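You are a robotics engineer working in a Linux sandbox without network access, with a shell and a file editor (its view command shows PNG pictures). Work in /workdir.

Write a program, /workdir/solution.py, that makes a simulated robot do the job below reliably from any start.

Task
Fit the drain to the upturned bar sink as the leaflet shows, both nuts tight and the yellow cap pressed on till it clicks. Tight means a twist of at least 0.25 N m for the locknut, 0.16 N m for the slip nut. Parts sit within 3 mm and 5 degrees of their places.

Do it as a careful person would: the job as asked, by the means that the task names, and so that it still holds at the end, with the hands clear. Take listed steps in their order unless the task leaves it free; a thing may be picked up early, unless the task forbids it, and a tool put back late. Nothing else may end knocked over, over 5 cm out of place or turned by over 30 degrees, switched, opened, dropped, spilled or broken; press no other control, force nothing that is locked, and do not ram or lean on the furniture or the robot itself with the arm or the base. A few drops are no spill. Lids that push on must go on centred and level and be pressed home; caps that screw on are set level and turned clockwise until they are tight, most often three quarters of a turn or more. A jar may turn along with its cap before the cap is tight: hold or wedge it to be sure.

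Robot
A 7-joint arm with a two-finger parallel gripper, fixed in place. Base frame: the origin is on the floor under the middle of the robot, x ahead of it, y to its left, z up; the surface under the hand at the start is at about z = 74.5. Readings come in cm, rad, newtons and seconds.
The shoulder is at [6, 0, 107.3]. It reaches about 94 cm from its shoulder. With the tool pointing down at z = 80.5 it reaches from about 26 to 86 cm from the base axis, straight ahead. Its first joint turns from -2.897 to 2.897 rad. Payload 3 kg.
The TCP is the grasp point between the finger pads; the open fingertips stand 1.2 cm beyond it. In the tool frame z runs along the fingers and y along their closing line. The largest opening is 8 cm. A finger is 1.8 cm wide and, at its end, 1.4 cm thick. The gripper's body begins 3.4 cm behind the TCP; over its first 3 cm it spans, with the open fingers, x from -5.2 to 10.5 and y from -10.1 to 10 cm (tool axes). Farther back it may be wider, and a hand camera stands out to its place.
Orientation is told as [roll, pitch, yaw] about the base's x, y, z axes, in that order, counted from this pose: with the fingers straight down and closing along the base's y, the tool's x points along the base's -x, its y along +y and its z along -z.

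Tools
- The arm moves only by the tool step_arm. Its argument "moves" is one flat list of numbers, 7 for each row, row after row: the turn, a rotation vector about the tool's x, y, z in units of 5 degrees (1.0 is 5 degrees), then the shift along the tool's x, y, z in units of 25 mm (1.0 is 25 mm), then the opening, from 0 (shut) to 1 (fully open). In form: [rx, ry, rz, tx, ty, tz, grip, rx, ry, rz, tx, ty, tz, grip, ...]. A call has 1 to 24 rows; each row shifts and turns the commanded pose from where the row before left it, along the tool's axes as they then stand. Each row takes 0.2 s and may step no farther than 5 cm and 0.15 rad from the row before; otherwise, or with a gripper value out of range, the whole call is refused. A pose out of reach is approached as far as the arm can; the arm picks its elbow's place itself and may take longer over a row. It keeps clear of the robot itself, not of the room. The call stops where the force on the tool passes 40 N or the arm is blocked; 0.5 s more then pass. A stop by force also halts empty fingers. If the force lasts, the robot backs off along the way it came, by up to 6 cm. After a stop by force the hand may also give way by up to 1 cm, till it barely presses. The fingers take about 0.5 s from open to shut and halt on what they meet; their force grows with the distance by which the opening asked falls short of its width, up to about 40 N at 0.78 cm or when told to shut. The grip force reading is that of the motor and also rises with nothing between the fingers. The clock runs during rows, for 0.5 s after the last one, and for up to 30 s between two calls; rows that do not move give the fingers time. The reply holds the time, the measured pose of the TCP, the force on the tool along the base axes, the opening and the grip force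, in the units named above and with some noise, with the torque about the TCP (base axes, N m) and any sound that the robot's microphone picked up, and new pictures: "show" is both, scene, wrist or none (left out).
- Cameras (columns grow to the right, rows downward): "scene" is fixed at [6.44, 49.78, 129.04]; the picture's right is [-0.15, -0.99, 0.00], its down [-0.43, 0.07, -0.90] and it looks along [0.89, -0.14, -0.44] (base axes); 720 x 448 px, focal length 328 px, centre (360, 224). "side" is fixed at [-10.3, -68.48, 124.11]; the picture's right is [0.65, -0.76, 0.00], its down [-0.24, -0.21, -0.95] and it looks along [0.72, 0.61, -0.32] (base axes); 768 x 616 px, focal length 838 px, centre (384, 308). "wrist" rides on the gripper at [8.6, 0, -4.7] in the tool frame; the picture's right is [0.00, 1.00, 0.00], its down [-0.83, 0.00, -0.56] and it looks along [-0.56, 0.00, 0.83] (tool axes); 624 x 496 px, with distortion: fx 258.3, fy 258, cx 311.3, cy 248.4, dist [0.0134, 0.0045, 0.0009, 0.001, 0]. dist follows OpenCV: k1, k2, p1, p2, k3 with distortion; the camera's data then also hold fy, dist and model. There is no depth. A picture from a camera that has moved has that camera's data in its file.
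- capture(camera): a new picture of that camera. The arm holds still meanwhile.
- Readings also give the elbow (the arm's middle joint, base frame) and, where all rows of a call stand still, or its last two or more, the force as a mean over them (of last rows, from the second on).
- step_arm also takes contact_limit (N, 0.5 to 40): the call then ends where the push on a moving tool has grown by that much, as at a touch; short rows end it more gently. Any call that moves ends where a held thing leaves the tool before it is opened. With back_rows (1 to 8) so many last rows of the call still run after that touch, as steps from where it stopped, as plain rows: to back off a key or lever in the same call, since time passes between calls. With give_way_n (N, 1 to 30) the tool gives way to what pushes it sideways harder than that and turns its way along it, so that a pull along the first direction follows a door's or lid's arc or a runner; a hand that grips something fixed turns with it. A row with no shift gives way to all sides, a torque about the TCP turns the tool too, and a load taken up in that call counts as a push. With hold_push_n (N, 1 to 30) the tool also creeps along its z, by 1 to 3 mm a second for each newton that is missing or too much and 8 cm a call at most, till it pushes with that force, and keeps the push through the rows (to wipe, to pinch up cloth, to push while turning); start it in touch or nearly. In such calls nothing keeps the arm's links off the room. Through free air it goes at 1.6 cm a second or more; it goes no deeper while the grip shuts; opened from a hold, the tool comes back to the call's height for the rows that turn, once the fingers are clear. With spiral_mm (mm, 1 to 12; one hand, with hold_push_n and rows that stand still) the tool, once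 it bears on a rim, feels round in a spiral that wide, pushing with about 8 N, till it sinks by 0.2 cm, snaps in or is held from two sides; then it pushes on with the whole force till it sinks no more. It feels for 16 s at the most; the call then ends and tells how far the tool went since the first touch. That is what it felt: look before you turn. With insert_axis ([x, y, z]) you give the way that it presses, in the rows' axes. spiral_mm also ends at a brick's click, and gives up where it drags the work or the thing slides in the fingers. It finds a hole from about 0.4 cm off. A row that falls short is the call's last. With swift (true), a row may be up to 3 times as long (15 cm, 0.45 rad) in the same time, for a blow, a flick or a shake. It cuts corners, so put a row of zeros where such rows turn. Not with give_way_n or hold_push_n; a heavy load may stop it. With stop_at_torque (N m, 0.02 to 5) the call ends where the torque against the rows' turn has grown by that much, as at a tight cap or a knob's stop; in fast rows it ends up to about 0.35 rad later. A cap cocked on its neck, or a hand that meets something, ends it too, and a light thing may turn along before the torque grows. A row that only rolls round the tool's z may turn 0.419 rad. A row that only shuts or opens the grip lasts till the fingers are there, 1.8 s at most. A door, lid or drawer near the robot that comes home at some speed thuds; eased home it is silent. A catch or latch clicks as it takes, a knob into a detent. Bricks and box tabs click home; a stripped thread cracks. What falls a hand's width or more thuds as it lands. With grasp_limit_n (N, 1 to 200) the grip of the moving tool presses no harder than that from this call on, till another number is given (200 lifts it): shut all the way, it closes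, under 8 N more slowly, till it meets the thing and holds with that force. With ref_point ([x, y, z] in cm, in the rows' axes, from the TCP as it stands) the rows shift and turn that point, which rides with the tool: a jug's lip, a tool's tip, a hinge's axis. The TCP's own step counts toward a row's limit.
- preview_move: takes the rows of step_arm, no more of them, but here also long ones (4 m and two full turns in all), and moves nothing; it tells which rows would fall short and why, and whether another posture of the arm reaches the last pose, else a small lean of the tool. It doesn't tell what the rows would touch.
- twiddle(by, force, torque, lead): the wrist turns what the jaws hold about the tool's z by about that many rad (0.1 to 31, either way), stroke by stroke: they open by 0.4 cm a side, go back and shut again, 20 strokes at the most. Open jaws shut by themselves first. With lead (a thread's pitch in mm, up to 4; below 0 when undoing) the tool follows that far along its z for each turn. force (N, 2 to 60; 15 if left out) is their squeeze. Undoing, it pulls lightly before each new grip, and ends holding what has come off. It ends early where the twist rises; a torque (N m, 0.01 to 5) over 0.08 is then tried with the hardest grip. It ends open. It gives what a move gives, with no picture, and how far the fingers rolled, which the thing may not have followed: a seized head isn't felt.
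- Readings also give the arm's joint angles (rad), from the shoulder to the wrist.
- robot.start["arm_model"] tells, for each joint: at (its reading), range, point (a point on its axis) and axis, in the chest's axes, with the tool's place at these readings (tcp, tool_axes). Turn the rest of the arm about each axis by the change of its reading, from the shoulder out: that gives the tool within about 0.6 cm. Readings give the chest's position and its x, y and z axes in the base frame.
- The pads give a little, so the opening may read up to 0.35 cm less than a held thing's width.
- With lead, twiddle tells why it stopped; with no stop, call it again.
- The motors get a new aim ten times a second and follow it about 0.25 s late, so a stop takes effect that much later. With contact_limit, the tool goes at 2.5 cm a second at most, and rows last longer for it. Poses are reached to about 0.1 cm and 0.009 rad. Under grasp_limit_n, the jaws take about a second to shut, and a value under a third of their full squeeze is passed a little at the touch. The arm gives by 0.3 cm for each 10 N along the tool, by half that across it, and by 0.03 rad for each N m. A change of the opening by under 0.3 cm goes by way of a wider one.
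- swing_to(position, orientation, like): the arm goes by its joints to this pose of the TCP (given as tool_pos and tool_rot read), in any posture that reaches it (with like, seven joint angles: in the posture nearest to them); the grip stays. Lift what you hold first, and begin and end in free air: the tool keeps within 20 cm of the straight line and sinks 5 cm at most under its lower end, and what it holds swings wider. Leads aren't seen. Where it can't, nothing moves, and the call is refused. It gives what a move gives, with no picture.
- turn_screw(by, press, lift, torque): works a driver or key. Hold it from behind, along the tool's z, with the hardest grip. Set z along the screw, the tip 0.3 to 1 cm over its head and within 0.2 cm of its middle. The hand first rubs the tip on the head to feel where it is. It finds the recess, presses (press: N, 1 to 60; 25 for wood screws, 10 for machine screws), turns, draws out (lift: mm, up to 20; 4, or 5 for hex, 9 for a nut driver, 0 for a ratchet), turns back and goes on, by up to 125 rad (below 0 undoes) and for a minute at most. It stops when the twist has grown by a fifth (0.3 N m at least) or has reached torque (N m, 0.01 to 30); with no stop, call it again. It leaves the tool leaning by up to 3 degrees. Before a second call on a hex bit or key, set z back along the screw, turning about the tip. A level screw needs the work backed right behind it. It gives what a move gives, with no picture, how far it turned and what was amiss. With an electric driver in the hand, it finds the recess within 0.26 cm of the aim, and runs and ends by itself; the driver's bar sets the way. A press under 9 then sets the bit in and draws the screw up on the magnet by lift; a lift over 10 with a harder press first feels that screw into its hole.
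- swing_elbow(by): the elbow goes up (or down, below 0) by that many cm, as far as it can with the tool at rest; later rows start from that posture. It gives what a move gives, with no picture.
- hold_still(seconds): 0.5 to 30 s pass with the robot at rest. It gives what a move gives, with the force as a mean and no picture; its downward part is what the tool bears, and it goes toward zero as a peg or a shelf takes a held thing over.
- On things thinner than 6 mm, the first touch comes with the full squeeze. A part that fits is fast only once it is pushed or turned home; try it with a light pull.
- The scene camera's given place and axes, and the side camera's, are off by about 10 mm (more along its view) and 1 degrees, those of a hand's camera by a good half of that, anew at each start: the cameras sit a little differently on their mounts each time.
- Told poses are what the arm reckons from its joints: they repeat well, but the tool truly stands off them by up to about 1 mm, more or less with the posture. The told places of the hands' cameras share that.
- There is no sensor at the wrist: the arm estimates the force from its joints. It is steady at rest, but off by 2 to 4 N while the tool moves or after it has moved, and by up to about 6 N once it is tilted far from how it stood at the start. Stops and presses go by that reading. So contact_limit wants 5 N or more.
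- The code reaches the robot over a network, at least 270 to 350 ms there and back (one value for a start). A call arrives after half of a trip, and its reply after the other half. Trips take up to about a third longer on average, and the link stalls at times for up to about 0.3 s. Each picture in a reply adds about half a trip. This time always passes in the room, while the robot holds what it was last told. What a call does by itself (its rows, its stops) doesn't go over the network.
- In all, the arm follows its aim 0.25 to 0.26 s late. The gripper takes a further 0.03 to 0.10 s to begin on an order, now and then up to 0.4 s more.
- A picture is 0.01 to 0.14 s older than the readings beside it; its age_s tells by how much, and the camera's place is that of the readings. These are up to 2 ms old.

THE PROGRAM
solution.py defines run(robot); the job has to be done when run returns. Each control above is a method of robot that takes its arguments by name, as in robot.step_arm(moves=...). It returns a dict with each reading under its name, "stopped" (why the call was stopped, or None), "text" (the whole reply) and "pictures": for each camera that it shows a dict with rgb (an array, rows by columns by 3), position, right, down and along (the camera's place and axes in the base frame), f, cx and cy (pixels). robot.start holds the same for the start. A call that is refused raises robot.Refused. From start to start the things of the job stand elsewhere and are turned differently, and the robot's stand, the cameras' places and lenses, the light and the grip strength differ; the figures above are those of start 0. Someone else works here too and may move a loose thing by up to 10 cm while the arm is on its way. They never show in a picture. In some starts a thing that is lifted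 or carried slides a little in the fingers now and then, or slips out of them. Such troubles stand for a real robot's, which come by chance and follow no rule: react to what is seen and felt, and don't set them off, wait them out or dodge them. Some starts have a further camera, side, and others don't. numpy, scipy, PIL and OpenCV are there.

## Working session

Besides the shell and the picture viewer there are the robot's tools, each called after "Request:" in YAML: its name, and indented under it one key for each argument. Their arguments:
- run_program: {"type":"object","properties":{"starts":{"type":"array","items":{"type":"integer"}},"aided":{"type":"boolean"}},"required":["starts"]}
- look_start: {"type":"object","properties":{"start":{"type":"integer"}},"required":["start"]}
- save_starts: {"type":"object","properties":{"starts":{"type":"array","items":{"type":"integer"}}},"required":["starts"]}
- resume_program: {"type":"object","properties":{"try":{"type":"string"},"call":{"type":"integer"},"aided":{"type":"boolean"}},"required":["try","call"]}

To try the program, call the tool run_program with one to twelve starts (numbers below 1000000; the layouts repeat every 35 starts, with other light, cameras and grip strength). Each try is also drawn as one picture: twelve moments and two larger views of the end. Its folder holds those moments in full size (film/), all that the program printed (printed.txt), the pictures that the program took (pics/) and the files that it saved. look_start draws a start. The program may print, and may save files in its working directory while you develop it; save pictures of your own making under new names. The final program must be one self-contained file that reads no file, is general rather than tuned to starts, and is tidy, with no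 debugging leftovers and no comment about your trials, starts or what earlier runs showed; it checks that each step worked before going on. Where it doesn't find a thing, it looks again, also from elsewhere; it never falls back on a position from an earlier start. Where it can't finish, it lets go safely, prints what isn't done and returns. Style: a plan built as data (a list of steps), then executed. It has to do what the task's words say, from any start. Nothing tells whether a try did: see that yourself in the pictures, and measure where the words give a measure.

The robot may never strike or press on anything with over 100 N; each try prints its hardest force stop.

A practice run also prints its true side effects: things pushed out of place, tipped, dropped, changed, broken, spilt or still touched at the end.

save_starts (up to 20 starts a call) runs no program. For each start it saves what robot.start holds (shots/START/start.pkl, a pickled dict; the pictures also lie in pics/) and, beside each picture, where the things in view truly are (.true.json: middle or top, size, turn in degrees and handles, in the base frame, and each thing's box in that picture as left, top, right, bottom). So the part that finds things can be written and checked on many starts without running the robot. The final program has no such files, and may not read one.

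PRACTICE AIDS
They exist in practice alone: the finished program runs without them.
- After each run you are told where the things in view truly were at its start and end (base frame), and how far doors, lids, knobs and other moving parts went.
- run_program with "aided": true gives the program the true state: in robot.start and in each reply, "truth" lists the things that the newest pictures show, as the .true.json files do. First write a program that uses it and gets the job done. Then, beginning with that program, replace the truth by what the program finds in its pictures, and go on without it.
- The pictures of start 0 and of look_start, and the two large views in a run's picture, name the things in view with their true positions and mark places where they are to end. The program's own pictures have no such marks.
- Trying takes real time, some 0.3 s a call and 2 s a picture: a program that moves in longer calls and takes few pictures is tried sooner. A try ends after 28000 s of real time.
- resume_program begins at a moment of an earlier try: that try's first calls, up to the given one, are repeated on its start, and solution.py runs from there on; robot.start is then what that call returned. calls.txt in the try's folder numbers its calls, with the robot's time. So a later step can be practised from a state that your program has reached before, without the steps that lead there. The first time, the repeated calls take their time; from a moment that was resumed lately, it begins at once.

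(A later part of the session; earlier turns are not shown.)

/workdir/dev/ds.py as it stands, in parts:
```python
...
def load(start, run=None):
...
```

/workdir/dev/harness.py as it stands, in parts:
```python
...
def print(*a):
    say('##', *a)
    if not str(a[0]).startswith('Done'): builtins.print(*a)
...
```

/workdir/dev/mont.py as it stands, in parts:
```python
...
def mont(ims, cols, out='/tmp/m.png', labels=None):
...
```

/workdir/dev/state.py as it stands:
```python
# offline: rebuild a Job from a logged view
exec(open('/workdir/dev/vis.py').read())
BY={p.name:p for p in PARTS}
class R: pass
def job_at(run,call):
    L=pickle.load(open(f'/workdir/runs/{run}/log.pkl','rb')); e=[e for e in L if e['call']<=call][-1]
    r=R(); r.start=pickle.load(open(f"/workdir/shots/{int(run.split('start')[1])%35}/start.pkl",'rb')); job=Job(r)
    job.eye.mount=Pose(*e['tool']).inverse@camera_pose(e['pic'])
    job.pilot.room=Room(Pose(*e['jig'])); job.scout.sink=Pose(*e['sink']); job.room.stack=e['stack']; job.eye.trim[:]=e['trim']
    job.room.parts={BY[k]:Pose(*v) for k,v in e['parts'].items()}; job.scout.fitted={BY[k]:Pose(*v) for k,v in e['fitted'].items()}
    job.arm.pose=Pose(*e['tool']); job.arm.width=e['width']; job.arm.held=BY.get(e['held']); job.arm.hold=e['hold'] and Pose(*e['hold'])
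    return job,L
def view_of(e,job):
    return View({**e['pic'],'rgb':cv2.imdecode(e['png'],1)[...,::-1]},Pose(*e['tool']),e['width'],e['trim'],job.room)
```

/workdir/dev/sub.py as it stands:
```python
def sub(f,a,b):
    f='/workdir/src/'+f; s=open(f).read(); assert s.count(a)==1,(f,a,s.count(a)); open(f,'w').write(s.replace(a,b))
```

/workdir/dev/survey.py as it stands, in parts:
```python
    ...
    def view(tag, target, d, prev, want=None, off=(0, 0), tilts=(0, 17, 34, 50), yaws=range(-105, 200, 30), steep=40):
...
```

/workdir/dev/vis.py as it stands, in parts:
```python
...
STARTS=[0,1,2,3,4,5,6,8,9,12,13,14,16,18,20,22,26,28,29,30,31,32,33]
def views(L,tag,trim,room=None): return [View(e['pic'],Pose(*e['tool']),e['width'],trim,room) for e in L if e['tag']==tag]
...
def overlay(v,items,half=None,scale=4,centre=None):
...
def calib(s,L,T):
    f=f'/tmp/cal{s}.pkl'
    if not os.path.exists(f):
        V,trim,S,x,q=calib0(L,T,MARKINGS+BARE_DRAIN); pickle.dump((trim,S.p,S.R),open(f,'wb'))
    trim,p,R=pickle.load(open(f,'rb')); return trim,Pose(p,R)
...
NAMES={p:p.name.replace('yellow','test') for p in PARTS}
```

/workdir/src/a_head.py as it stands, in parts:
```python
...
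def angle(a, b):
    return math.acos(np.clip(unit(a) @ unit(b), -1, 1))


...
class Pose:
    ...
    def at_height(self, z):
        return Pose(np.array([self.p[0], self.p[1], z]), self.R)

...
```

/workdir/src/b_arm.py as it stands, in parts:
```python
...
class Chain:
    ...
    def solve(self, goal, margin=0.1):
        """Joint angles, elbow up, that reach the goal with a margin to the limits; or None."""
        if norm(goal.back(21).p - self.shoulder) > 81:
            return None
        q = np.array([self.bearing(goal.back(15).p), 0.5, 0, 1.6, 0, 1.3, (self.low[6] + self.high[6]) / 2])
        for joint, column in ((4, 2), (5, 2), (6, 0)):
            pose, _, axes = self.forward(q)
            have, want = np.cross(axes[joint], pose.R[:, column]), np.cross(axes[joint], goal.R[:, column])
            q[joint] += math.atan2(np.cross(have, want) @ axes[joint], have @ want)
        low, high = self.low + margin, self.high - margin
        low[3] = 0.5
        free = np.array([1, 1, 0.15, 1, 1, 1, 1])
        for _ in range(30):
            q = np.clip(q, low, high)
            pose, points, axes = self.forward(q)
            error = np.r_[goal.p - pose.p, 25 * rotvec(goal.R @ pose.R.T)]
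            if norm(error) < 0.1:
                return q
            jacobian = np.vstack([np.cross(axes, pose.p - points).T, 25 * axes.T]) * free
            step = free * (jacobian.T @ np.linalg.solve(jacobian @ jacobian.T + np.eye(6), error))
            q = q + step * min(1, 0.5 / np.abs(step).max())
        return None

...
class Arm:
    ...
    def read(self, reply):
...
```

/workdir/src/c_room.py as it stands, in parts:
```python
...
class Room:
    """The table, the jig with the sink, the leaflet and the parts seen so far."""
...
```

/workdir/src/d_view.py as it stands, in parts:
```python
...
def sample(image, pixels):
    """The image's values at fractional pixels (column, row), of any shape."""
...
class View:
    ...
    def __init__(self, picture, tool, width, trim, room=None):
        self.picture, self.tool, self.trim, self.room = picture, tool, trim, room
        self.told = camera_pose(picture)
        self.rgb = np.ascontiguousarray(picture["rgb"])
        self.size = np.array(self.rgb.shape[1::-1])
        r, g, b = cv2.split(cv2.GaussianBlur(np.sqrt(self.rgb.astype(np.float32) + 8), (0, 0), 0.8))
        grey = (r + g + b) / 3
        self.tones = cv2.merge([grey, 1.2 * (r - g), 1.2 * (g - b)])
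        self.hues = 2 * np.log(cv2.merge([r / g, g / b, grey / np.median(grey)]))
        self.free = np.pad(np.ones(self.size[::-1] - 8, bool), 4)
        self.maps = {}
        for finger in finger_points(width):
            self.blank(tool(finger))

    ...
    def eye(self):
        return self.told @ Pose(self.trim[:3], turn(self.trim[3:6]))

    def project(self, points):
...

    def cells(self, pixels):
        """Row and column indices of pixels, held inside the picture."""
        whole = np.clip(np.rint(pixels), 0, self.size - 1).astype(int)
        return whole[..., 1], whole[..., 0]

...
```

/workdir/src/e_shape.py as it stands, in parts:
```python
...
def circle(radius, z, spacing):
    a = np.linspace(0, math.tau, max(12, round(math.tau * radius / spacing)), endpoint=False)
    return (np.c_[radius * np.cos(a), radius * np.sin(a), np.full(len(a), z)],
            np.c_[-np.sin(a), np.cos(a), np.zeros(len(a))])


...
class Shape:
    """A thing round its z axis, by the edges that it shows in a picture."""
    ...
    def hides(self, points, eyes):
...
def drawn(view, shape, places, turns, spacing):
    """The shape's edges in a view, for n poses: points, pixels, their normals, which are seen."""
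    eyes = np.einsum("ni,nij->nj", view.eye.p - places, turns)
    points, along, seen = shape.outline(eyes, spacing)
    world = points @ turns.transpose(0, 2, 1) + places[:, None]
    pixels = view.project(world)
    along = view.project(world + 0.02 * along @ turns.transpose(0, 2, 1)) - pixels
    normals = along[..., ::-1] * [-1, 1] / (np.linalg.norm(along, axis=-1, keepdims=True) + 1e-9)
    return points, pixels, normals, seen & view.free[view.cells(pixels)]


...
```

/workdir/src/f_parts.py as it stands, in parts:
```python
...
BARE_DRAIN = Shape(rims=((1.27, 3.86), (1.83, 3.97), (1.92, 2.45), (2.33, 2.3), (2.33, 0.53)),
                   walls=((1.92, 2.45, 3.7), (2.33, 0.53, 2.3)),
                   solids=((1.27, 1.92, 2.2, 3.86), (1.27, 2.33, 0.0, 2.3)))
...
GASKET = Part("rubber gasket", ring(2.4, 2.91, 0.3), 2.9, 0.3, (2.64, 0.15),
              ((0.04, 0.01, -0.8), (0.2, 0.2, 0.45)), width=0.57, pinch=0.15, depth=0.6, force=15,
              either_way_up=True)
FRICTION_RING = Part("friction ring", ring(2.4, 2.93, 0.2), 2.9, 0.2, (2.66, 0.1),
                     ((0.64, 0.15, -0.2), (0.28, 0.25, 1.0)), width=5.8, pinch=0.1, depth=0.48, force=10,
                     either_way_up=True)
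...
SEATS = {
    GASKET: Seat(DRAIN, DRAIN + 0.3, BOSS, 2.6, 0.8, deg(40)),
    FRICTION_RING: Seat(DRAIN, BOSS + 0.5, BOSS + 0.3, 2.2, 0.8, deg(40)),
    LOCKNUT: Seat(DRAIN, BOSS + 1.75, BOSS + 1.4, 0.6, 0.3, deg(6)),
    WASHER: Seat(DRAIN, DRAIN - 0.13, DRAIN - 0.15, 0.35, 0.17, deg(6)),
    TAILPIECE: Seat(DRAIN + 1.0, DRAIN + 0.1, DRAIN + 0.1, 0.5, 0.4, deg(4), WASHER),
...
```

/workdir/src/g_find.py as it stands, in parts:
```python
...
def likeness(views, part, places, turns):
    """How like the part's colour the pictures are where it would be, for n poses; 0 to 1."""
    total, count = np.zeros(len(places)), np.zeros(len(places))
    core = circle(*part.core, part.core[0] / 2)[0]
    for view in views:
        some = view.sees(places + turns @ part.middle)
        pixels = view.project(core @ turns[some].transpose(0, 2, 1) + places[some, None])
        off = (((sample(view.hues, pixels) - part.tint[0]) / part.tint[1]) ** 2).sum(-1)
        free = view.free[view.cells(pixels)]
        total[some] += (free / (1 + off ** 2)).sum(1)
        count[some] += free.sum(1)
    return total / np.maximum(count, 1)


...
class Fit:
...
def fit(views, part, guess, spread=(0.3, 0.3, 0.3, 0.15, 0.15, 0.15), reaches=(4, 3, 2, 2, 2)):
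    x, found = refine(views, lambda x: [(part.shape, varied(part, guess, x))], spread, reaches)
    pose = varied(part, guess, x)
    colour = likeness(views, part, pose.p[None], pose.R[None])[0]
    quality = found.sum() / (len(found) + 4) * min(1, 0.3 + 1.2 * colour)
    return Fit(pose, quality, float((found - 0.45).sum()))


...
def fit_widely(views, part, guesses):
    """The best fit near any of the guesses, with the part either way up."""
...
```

View /tmp/m.png

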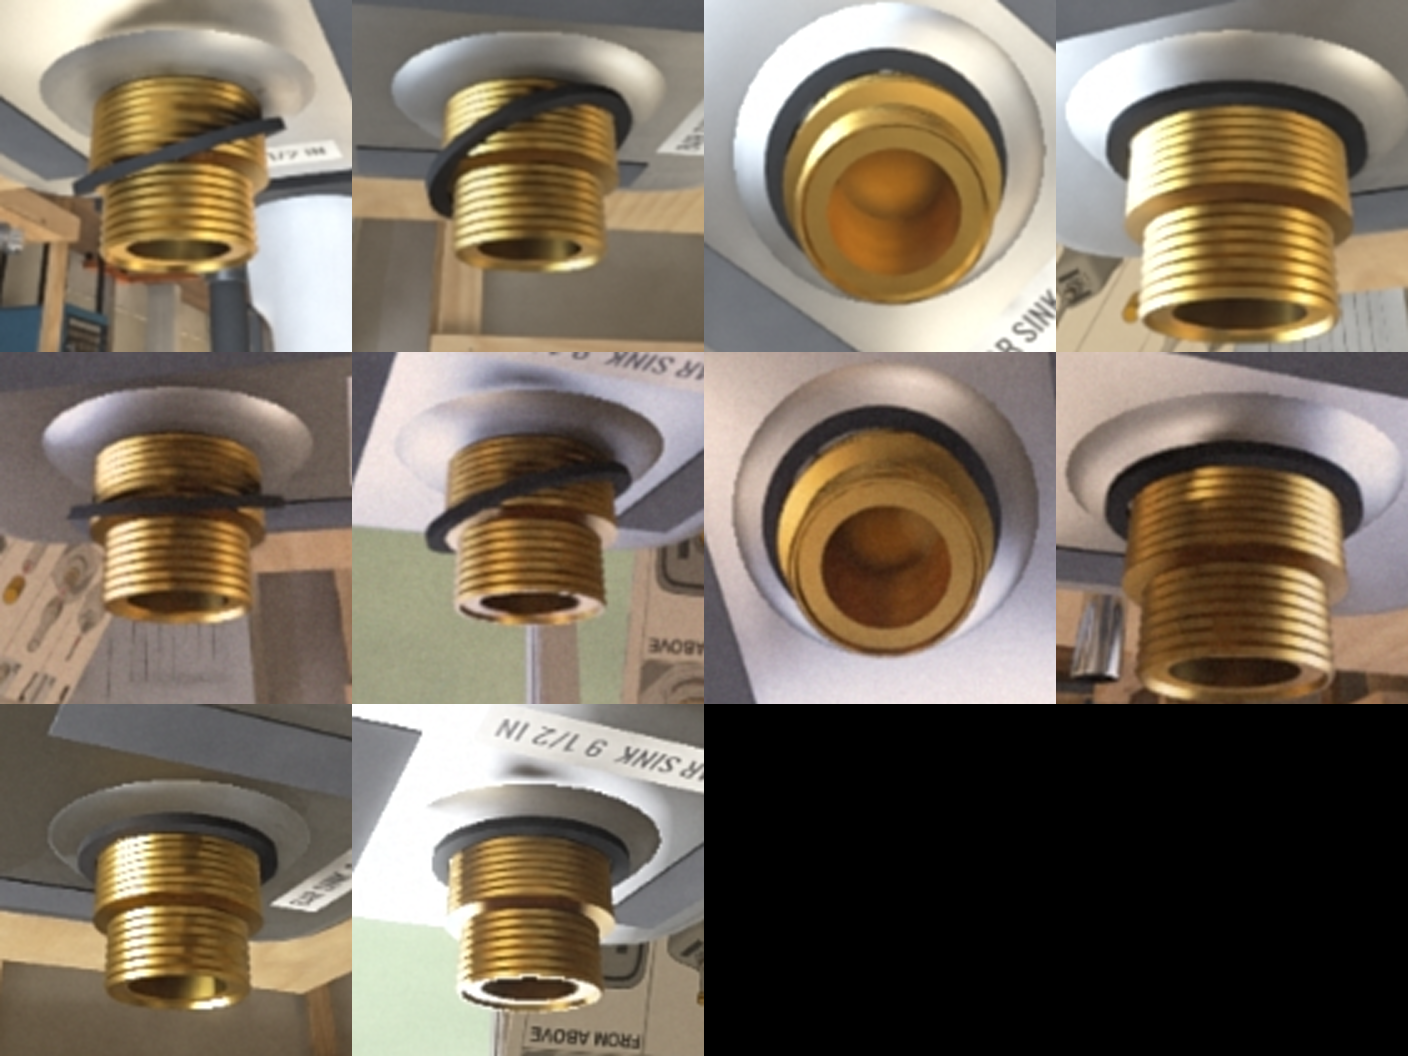

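```bash
cd /workdir; cut -c1-170 runs/030_start2/out.txt | sed -n '10,34p'; for s in 2 4 5; do grep -v "  \. \|sink q\|recheck\|aim q\|cands\|Done" runs/030_start$s/out.txt | awk '/slip nut q/ && n++>6 {exit} {print}' | grep -c .; done;  grep -v "  \. \|sink q\|recheck\|aim q\|cands" runs/030_start4/out.txt | cut -c1-130 | head -50
```

```text
[30] ## Done: find the parts
[35] inspect slip nut q 0.87 [82.99, 31.06, 75.4] tilt 0.0 ERR [0.09, 0.06, -0.0] truetilt 0
[35] ## Setback (have the slip nut within reach): the slip nut lies where the hand cannot take it
[37]   . step_ [77.0, 26.35, 82.7] F [0.0, -0.5, -1.5] Tz 0.0 w 7.99
[41] inspect slip nut q 0.79 [82.99, 31.06, 75.39] tilt 0.0 ERR [0.09, 0.06, -0.01] truetilt 0
[41] ## Setback (have the slip nut within reach): the slip nut lies where the hand cannot take it
[43]   . step_ [76.83, 28.79, 83.46] F [0.7, -0.3, -1.6] Tz -0.07 w 7.99
[47] inspect slip nut q 0.78 [82.97, 31.03, 75.39] tilt 0.0 ERR [0.07, 0.03, -0.01] truetilt 0
[47] ## Setback (have the slip nut within reach): the slip nut lies where the hand cannot take it
[49]   . step_ [76.83, 28.67, 83.5] F [1.0, -0.9, 0.3] Tz -0.12 w 7.99
[53] inspect slip nut q 0.79 [82.97, 31.04, 75.39] tilt 0.0 ERR [0.07, 0.04, -0.01] truetilt 0
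[53] take slip nut [82.96, 30.26, 76.14] slant 48 shallow False open 7.0 tooltilt 48
[55]   . step_ [82.92, 26.54, 79.5] F [0.7, -0.5, -2.7] Tz 0.0 w 7.0
[61] recheck q 0.82 [83.02, 30.26, 76.15]
[63]   . step_ [82.98, 30.26, 76.11] F [1.4, -0.7, -1.2] Tz 0.06 w 4.79
[67] hold q 0.65 [-0.67, 0.04, 1.7] [0.74, -0.01, -0.67] [65.9, 31.85, 80.63] tilt 0.9 ERR [0.1, 0.05, 0.03] truetilt 0
[69] let go slip nut foot [65.9, 31.83, 75.69]
[70]   . step_ [65.84, 31.01, 77.27] F [1.0, 0.1, -1.9] Tz 0.07 w 6.6
[73]   . step_ [65.8, 27.25, 80.53] F [0.8, -1.3, -1.9] Tz 0.11 w 7.99
[73] ## Done: have the slip nut within reach
[73] ## Done: have the cap within reach
[79] inspect rubber gasket q 0.79 [37.2, 61.16, 76.58] tilt 2.4 ERR [0.1, -0.04, -0.02] truetilt 0
[79] take rubber gasket [34.76, 60.49, 77.88] slant 0 shallow True open 1.4 tooltilt 2
[81]   . step_ [34.92, 60.47, 82.85] F [0.5, -1.2, -1.0] Tz -0.08 w 1.33
[87] recheck q 0.77 [34.74, 60.52, 77.89]
60
70
54
[18] calib 8 q 0.91 [67.01, 2.97, 86.08] [67.0, 3.0, 82.9] [-0.2, 0.1, 0.13, 0.01, -0.01, -0.0]
[18] ## Done: find the sink
[30] ## Done: find the parts
[34] inspect slip nut q 0.83 [78.76, -28.06, 76.34] tilt 25.4 ERR [-0.04, -0.06, -0.06] truetilt 26
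[34] take slip nut [78.76, -28.25, 77.02] slant 12 shallow False open 7.0 tooltilt 16
[48] hold q 0.68 [-0.14, -0.02, 1.61] [0.21, -0.0, -0.98] [65.01, -17.17, 80.5] tilt 0.8 ERR [0.01, -0.07, -0.0] truetilt 1
[50] let go slip nut foot [65.19, -17.23, 75.74]
[54] ## Done: have the slip nut within reach
[54] ## Done: have the cap within reach
[58] inspect rubber gasket q 0.79 [59.49, 22.0, 76.59] tilt 0.2 ERR [-0.01, -0.0, -0.01] truetilt 0
[58] take rubber gasket [57.26, 23.3, 77.82] slant 0 shallow True open 1.4 tooltilt 0
[68] let go rubber gasket foot [61.37, 25.33, 76.41]
[76] inspect rubber gasket q 0.84 [61.35, 25.27, 76.37] tilt 10.3 ERR [-0.05, -0.03, -0.03] truetilt 11
[76] take rubber gasket [58.92, 26.06, 77.05] slant 0 shallow False open 1.4 tooltilt 10
[85] hold q 0.82 [0.03, -2.63, 0.82] [-0.02, -0.01, -1.0] [61.41, 25.2, 80.28] tilt 11.7 ERR [0.01, 0.0, -0.02] truetilt 12
[87] hold q 0.86 [0.04, -2.63, 0.96] [-0.0, -0.0, -1.0] [66.89, 2.9, 93.05] tilt 0.9 ERR [-0.01, -0.0, -0.05] truetilt 1
[93] let go rubber gasket foot [67.01, 3.01, 90.39]
[101] inspect rubber gasket q 0.65 [67.26, 3.09, 87.6] tilt 17.6 ERR [0.26, 0.09, -0.1] truetilt 17
[101] ## Done: put the rubber gasket on
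[115] inspect rubber gasket q 0.65 [67.01, 2.89, 86.65] tilt 0.2 ERR [0.01, -0.01, 0.05] truetilt 0
[115] ## Done: have the gasket lie flat
[120] inspect friction ring q 0.93 [68.98, 21.98, 76.52] tilt 0.5 ERR [-0.02, -0.02, -0.08] truetilt 0
[120] take friction ring [68.91, 21.74, 77.68] slant 12 shallow True open 8.0 tooltilt 12
[130] hold q 0.75 [0.02, -0.02, 0.94] [0.22, 0.0, -0.98] [69.03, 21.94, 80.61] tilt 0.4 ERR [0.03, -0.06, 0.01] truetilt 0
[132] hold q 0.76 [0.01, -0.03, 0.96] [0.22, 0.0, -0.97] [66.9, 28.93, 79.74] tilt 0.3 ERR [-0.0, 0.03, -0.06] truetilt 1
[134] let go friction ring foot [66.9, 28.92, 76.18]
[143] inspect friction ring q 0.42 [66.93, 28.86, 75.77] tilt 0.0 ERR [0.03, -0.04, -0.03] truetilt 0
[143] take friction ring [66.93, 28.86, 76.87] slant 0 shallow True open 8.0 tooltilt 0
[152] hold q 0.65 [-0.03, -0.04, 1.36] [0.04, 0.0, -1.0] [66.85, 28.91, 79.64] tilt 1.7 ERR [-0.05, 0.01, -0.16] truetilt 0
[154] hold q 0.64 [-0.04, -0.04, 1.38] [0.04, -0.0, -1.0] [66.9, 2.9, 93.08] tilt 0.3 ERR [-0.1, -0.0, -0.12] truetilt 2
[156] let go friction ring foot [67.06, 3.02, 86.68]
[162] inspect friction ring q 0.40 NONE [66.66, 2.66, 91.15] tilt 6.5 ERR [-0.34, -0.34, 4.25] truetilt 0
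[168] inspect friction ring q 0.35 NONE [53.31, -7.3, 75.65] tilt 76.4 ERR [-13.69, -10.3, -11.25] truetilt 0
[170] inspect friction ring q 0.39 NONE [66.32, 4.29, 90.21] tilt 11.1 ERR [-0.68, 1.29, 3.31] truetilt 0
[172] inspect friction ring q 0.30 NONE [80.45, 12.94, 75.27] tilt 82.2 ERR [13.45, 9.94, -11.63] truetilt 0
[186] inspect friction ring q 0.29 NONE [66.52, 1.91, 89.64] tilt 6.2 ERR [-0.48, -1.09, 2.74] truetilt 0
[190] ## Could not look at one place: the camera cannot be brought to see the place
[210] inspect friction ring q 0.31 NONE [67.21, 3.08, 90.74] tilt 6.5 ERR [0.21, 0.08, 3.84] truetilt 0
[214] inspect friction ring q 0.70 [67.04, 2.98, 86.88] tilt 0.5 ERR [0.04, -0.02, -0.02] truetilt 0
[214] ## Done: put the friction ring on
[214] ## Done: have the friction ring lie flat
[219] inspect locknut q 0.80 [75.26, 29.36, 76.19] tilt 0.0 ERR [-0.04, -0.04, -0.01] truetilt 0
[219] take locknut [75.26, 29.36, 77.04] slant 0 shallow False open 7.9 tooltilt 0
[233] hold q 0.68 [-0.04, -0.02, 1.34] [0.0, 0.0, -1.0] [75.25, 29.38, 80.2] tilt 0.2 ERR [-0.05, -0.02, 0.0] truetilt 0
[235] hold q 0.91 [-0.05, -0.03, 1.34] [0.0, 0.0, -1.0] [66.81, 2.94, 93.44] tilt 0.3 ERR [0.01, -0.06, -0.06] truetilt 0
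[241] let go locknut foot [67.02, 2.96, 87.88]
[249] inspect locknut q 0.77 [67.01, 2.92, 88.36] tilt 0.7 ERR [0.01, 0.02, -0.04] truetilt 0
[249] ## Done: put the locknut on
[272] inspect locknut q 0.66 [67.0, 2.96, 87.47] tilt 0.6 ERR [0.0, -0.04, -0.03] truetilt 0
[272] ## Done: tighten the locknut
```

```bash
cd /workdir; cat > /tmp/s.py <<'E'
exec(open('/workdir/dev/state.py').read())
ims=[]
job,L=job_at('030_start4',140)
for e in [e for e in L if 138<=e['call']<=163 or 211<=e['call']<=214]:
    v=view_of(e,job); t=[t for t in e['truth'] if t['name']=='friction ring'][0]
    c=np.array(t['centre']); ims.append(overlay(v,[],half=70,scale=2.5,centre=c+Z*.5))
    px=v.project(c+circle(2.66,.1,.8)[0]); print(e['call'],e['tag'],np.percentile(sample(v.hues,px),[20,50,80],axis=0).round(2).tolist())
mont(ims,4)
E
python3 /tmp/s.py
```

```text
140 put_on/locate/inspect [[0.69, 0.11, -0.24], [0.71, 0.13, -0.22], [0.72, 0.14, -0.16]]
143 put_on/locate/inspect [[0.67, 0.12, -0.18], [0.71, 0.13, -0.14], [0.73, 0.14, -0.11]]
146 run/put_on/take/take [[0.68, 0.11, -0.17], [0.7, 0.12, -0.09], [0.72, 0.14, -0.07]]
152 _run_code/<module>/run/run/put_on [[0.64, 0.09, -0.3], [0.67, 0.1, -0.29], [0.71, 0.13, -0.13]]
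154 <module>/run/run/put_on/set_on [[0.62, 0.1, -0.48], [0.68, 0.12, -0.37], [0.72, 0.14, -0.23]]
162 put_on/locate/inspect [[0.45, 0.1, -0.71], [0.58, 0.23, -0.55], [0.61, 0.66, -0.43]]
212 put_on/locate/inspect [[0.46, 0.1, -0.86], [0.59, 0.13, -0.63], [0.62, 0.52, -0.4]]
214 put_on/locate/inspect [[0.52, 0.04, -0.65], [0.58, 0.09, -0.48], [0.61, 0.5, -0.3]]
```

View /tmp/m.png

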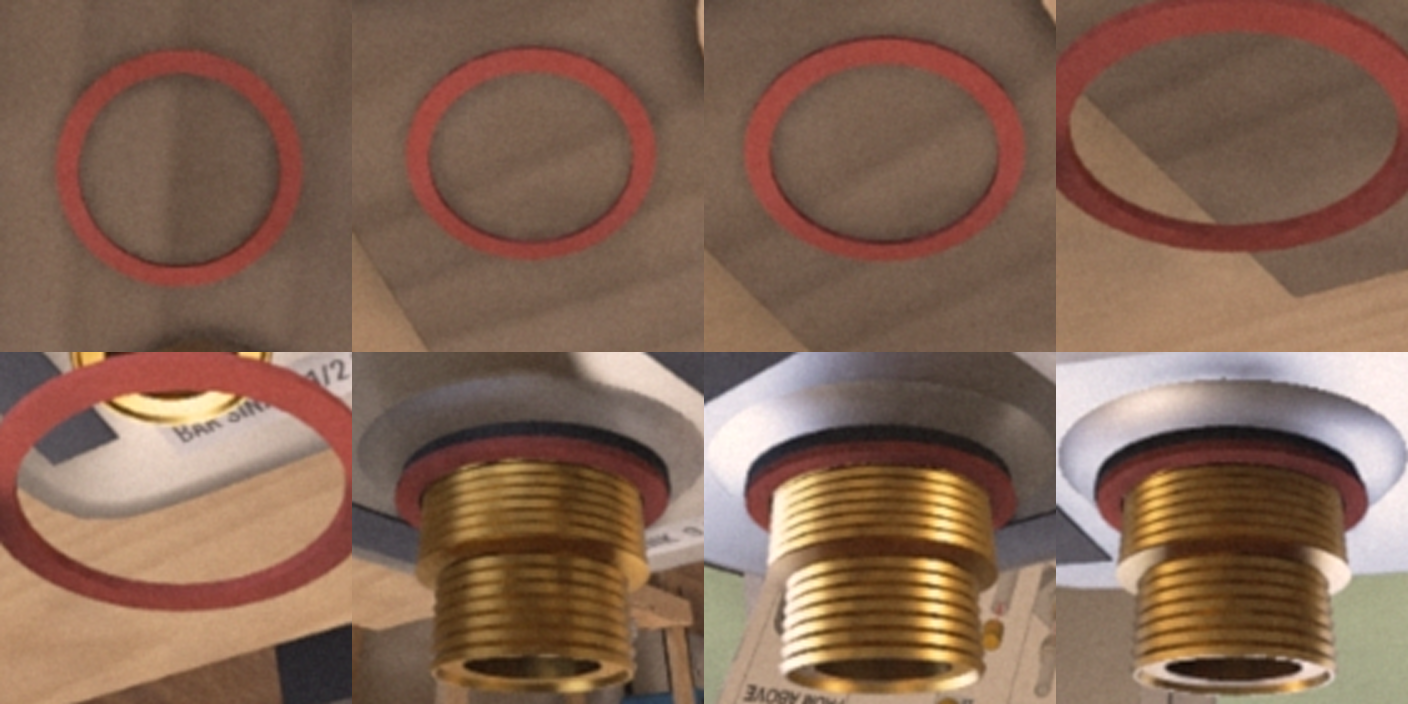

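```bash
cd /workdir; cat dev/ev1.py dev/ds.py; ls /tmp/cal*.pkl | wc -l
```

```text
exec(open('/workdir/dev/vis.py').read())
for s in map(int,sys.argv[1:]):
    L,T=load(s); trim,S=calib(s,L,T); room=Room(S.at_height(0)); V=views(L,'survey',trim,room); t0=time.time()
    spots=room.jig(grid(np.arange(-28,24,.6),np.arange(-44,44,.6),[0]))[:,:2]; out=[]
    for part in (FRICTION_RING,WASHER,CAP,GASKET,SLIP_NUT,LOCKNUT,TAILPIECE):
        free=room.ground(spots)<80
        for p,pose in room.parts.items(): free&=np.linalg.norm(spots-pose(p.middle)[:2],axis=1)>p.radius+part.radius-1
        t=T.get(NAMES[part]); C=candidates(V,room,part,spots[free],False)
        if t and t['tilt']>60: C=sorted(C+candidates(V,room,part,spots[free],True),key=lambda f:-f.quality)
        if not t or not C: out.append('--'); continue
        e=[norm(f.pose(part.middle)-t['centre']) for f in C]; room.parts[part]=C[0].pose; o=part.name[:4]
        k=int(np.argmin(e))
        if part is TAILPIECE: o+=' '+' '.join(('*' if d<2 else '')+'%.2f/%.0f'%(f.quality,f.evidence)+('' if d<2 else str((room.jig.inverse(f.pose(part.middle))).round().astype(int).tolist()).replace(' ','')) for f,d in list(zip(C,e))[:3])
        W=views(L,NAMES[part],trim,room)[:2]
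        if e[k]<2 and len(W)==2:
            g=C[0].pose if e[0]<2 else C[k].pose
            f=fit_widely(W,part,g,(0.4, 0.4, 0.3, *[0.4 / max(part.radius, part.height / 2)] * 2, 0.2 * part.flats))
            d=norm(f.pose(part.middle)-t['centre']); tilt=math.degrees(angle(f.pose.axis,Z))
            o+=' %.2f'%f.quality+(' E%.2f'%d if d>.17 else '')+(' T%.0f!%d'%(tilt,t['tilt']) if abs(tilt-t['tilt'])>2.5 else '')
        out.append(o)
    print(s,' | '.join(out),flush=True)
import pickle,glob,cv2,numpy as np
def load(start, run=None):
    fs=sorted(glob.glob(f'/workdir/runs/{run or "02[5-9]"}_start{start}/log.pkl'))
    L=pickle.load(open(fs[-1],'rb'))
    for e in L:
        e['bgr']=cv2.imdecode(e['png'],1); e['pic']['rgb']=e['bgr'][...,::-1].copy()
    T={}
    for e in L:
        for t in e['truth']: T[t['name']]=t
    return L,T
23
```

```bash
cd /workdir; export PYTHONPATH=dev; python3 - <<'E'
from sub import sub
# screen
sub('d_view.py','''        self.maps = {}
''','''        self.maps = {}
        self.screen = None               # a shape that hides what is behind it, and its origin
''')
sub('d_view.py','''    def cells(self, pixels):''','''    def shows(self, points, pixels):
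        """Which of n x m points, at these pixels, are not hidden."""
        shown = self.free[self.cells(pixels)]
        if self.screen:
            shape, origin = self.screen
            shown = shown & ~shape.hides(points - origin, (self.eye.p - origin)[None])
        return shown

    def cells(self, pixels):''')
sub('e_shape.py','seen & view.free[view.cells(pixels)]','seen & view.shows(world, pixels)')
sub('g_find.py','''        pixels = view.project(core @ turns[some].transpose(0, 2, 1) + places[some, None])
''','''        points = core @ turns[some].transpose(0, 2, 1) + places[some, None]
        pixels = view.project(points)
''')
sub('g_find.py','''free = view.free[view.cells(pixels)]''','''free = view.shows(points, pixels)''')
sub('g_find.py','''    colour = likeness(views, part, pose.p[None], pose.R[None])[0]
    quality = found.sum() / (len(found) + 4) * min(1, 0.3 + 1.2 * colour)
    return Fit(pose, quality, float((found - 0.45).sum()))''','''    found = found * min(1, 0.3 + 1.2 * likeness(views, part, pose.p[None], pose.R[None])[0])
    return Fit(pose, found.sum() / (len(found) + 4), float((found - 0.4).sum()))''')
sub('b_arm.py','''        low[3] = 0.5
''','''        low[3], high[3], low[5] = 0.5, 2.75, 0.3         # neither stretched, nor folded, nor with a straight wrist
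''')
E
cat > /tmp/s.py <<'E'
exec(open('/workdir/dev/state.py').read())
def ring2(i,o,h): return Shape(rims=((i,h),(o,h),(i,0),(o,0)),solids=((i,o,0,h),))
ALT={GASKET:replace(GASKET,shape=ring2(2.4,2.91,.3)),FRICTION_RING:replace(FRICTION_RING,shape=ring2(2.4,2.93,.2))}
from collections import defaultdict
res=defaultdict(list)
for s in STARTS[:12]:
    L,T=load(s); trim,S=calib(s,L,T); room=Room(S.at_height(0))
    for part in ALT:
        W=views(L,NAMES[part],trim,room)[:2]; t=T[NAMES[part]]
        if len(W)<2: continue
        for k,p in enumerate((part,ALT[part])):
            f=fit_widely(W,p,[Pose(np.array(t['centre'])-p.middle+.2)]); res[part.name,'peg',k].append([f.quality,*(f.pose(p.middle)-t['centre']),math.degrees(angle(f.pose.axis,Z))-t['tilt']])
for run in sorted(glob.glob('/workdir/runs/0[23][09]_start*/log.pkl')):
    run=run.split('/')[-2]; job,L=job_at(run,100)
    for e in L:
        for part in ALT:
            t=[t for t in e['truth'] if t['name']==part.name]
            if not t or not e['sink']: continue
            t=t[0]
            if e['held']==part.name: kind='held'; g=[Pose(*e['tool'])@Pose(*e['hold'])]
            elif 'inspect' in e['tag'] and t['centre'][2]>85 and part.name in e['parts'] and e['parts'][part.name][0][2]>85:
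                kind='drain'; g=[Pose(Pose(*e['sink']).at_height(z).p) for z in np.arange(SEATS[part].rest,SEATS[part].entry+.5,1.2)]
            else: continue
            v=view_of(e,job)
            if kind=='drain': v.screen=(BARE_DRAIN,e['sink'][0])
            for k,p in enumerate((part,ALT[part])):
                f=fit_widely([v],p,g); res[part.name,kind,k].append([f.quality,*(f.pose(p.middle)-t['centre']),math.degrees(angle(f.pose.axis,Z))-t['tilt']])
np.set_printoptions(suppress=True,precision=2)
for k,r in sorted(res.items()):
    r=np.array(r); print(k,len(r),'mean',r.mean(0),'std',r.std(0),'minq %.2f'%r[:,0].min(),'max',abs(r[:,1:]).max(0))
E
time python3 /tmp/s.py
```

```text
Traceback (most recent call last):
  File "/tmp/s.py", line 1, in <module>
    exec(open('/workdir/dev/state.py').read())
    ~~~~^^^^^^^^^^^^^^^^^^^^^^^^^^^^^^^^^^^^^^
  File "<string>", line 2, in <module>
  File "<string>", line 3, in <module>
  File "/workdir/src/a_head.py", line 10, in <module>
    import cv2
ModuleNotFoundError: No module named 'cv2'

real	0m0.088s
user	0m0.062s
sys	0m0.019s
```

```bash
cd /workdir; time python3 /tmp/s.py
```

```text
Traceback (most recent call last):
  File "/tmp/s.py", line 14, in <module>
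    run=run.split('/')[-2]; job,L=job_at(run,100)
                                  ~~~~~~^^^^^^^^^
  File "<string>", line 6, in job_at
TypeError: tuple indices must be integers or slices, not str

real	0m16.545s
user	0m18.499s
sys	0m0.380s
```

```bash
cd /workdir; sed -i "s#runs/0\[23\]\[09\]_start\*/log.pkl'))#runs/029_start*/log.pkl')+glob.glob('/workdir/runs/030_start*/log.pkl'))#" /tmp/s.py; time python3 /tmp/s.py
```

```text
('friction ring', 'drain', 0) 17 mean [ 0.72  0.01 -0.01 -0.09  1.27] std [0.07 0.06 0.04 0.04 1.31] minq 0.63 max [0.16 0.1  0.15 3.6 ]
('friction ring', 'drain', 1) 17 mean [ 0.77 -0.01  0.01 -0.08  0.56] std [0.04 0.1  0.04 0.05 0.95] minq 0.67 max [0.3  0.07 0.25 4.32]
('friction ring', 'held', 0) 14 mean [ 0.76 -0.03  0.01 -0.08  0.35] std [0.08 0.04 0.03 0.05 0.91] minq 0.65 max [0.1  0.06 0.17 1.88]
('friction ring', 'held', 1) 14 mean [ 0.87 -0.02 -0.01 -0.05  0.25] std [0.04 0.05 0.03 0.04 0.18] minq 0.78 max [0.09 0.09 0.11 0.64]
('friction ring', 'peg', 0) 10 mean [ 0.86  0.01 -0.02 -0.06  0.3 ] std [0.06 0.04 0.06 0.03 0.12] minq 0.78 max [0.07 0.1  0.12 0.54]
('friction ring', 'peg', 1) 10 mean [ 0.84  0.01 -0.02 -0.06  0.37] std [0.03 0.04 0.06 0.04 0.13] minq 0.79 max [0.07 0.1  0.13 0.58]
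('rubber gasket', 'drain', 0) 24 mean [ 0.82 -0.04 -0.1   0.06  1.14] std [0.06 0.18 0.27 0.44 3.08] minq 0.70 max [ 0.68  1.13  2.12 15.61]
('rubber gasket', 'drain', 1) 24 mean [ 0.85 -0.03 -0.03 -0.03  0.51] std [0.05 0.09 0.18 0.06 0.6 ] minq 0.76 max [0.36 0.82 0.18 2.61]
('rubber gasket', 'held', 0) 12 mean [ 0.79  0.   -0.06 -0.06 -0.17] std [0.08 0.07 0.12 0.08 0.9 ] minq 0.59 max [0.17 0.42 0.18 2.84]
('rubber gasket', 'held', 1) 12 mean [ 0.87 -0.02 -0.01 -0.09 -0.15] std [0.03 0.05 0.04 0.04 0.34] minq 0.82 max [0.1  0.1  0.17 0.59]
('rubber gasket', 'peg', 0) 10 mean [ 0.74 -0.02 -0.03 -0.02  0.98] std [0.05 0.03 0.05 0.06 0.57] minq 0.63 max [0.06 0.11 0.19 2.34]
('rubber gasket', 'peg', 1) 10 mean [ 0.77 -0.02 -0.03 -0.01  0.49] std [0.03 0.03 0.05 0.03 0.28] minq 0.70 max [0.08 0.1  0.07 1.2 ]
real	0m47.192s
user	0m50.803s
sys	0m0.284s
```

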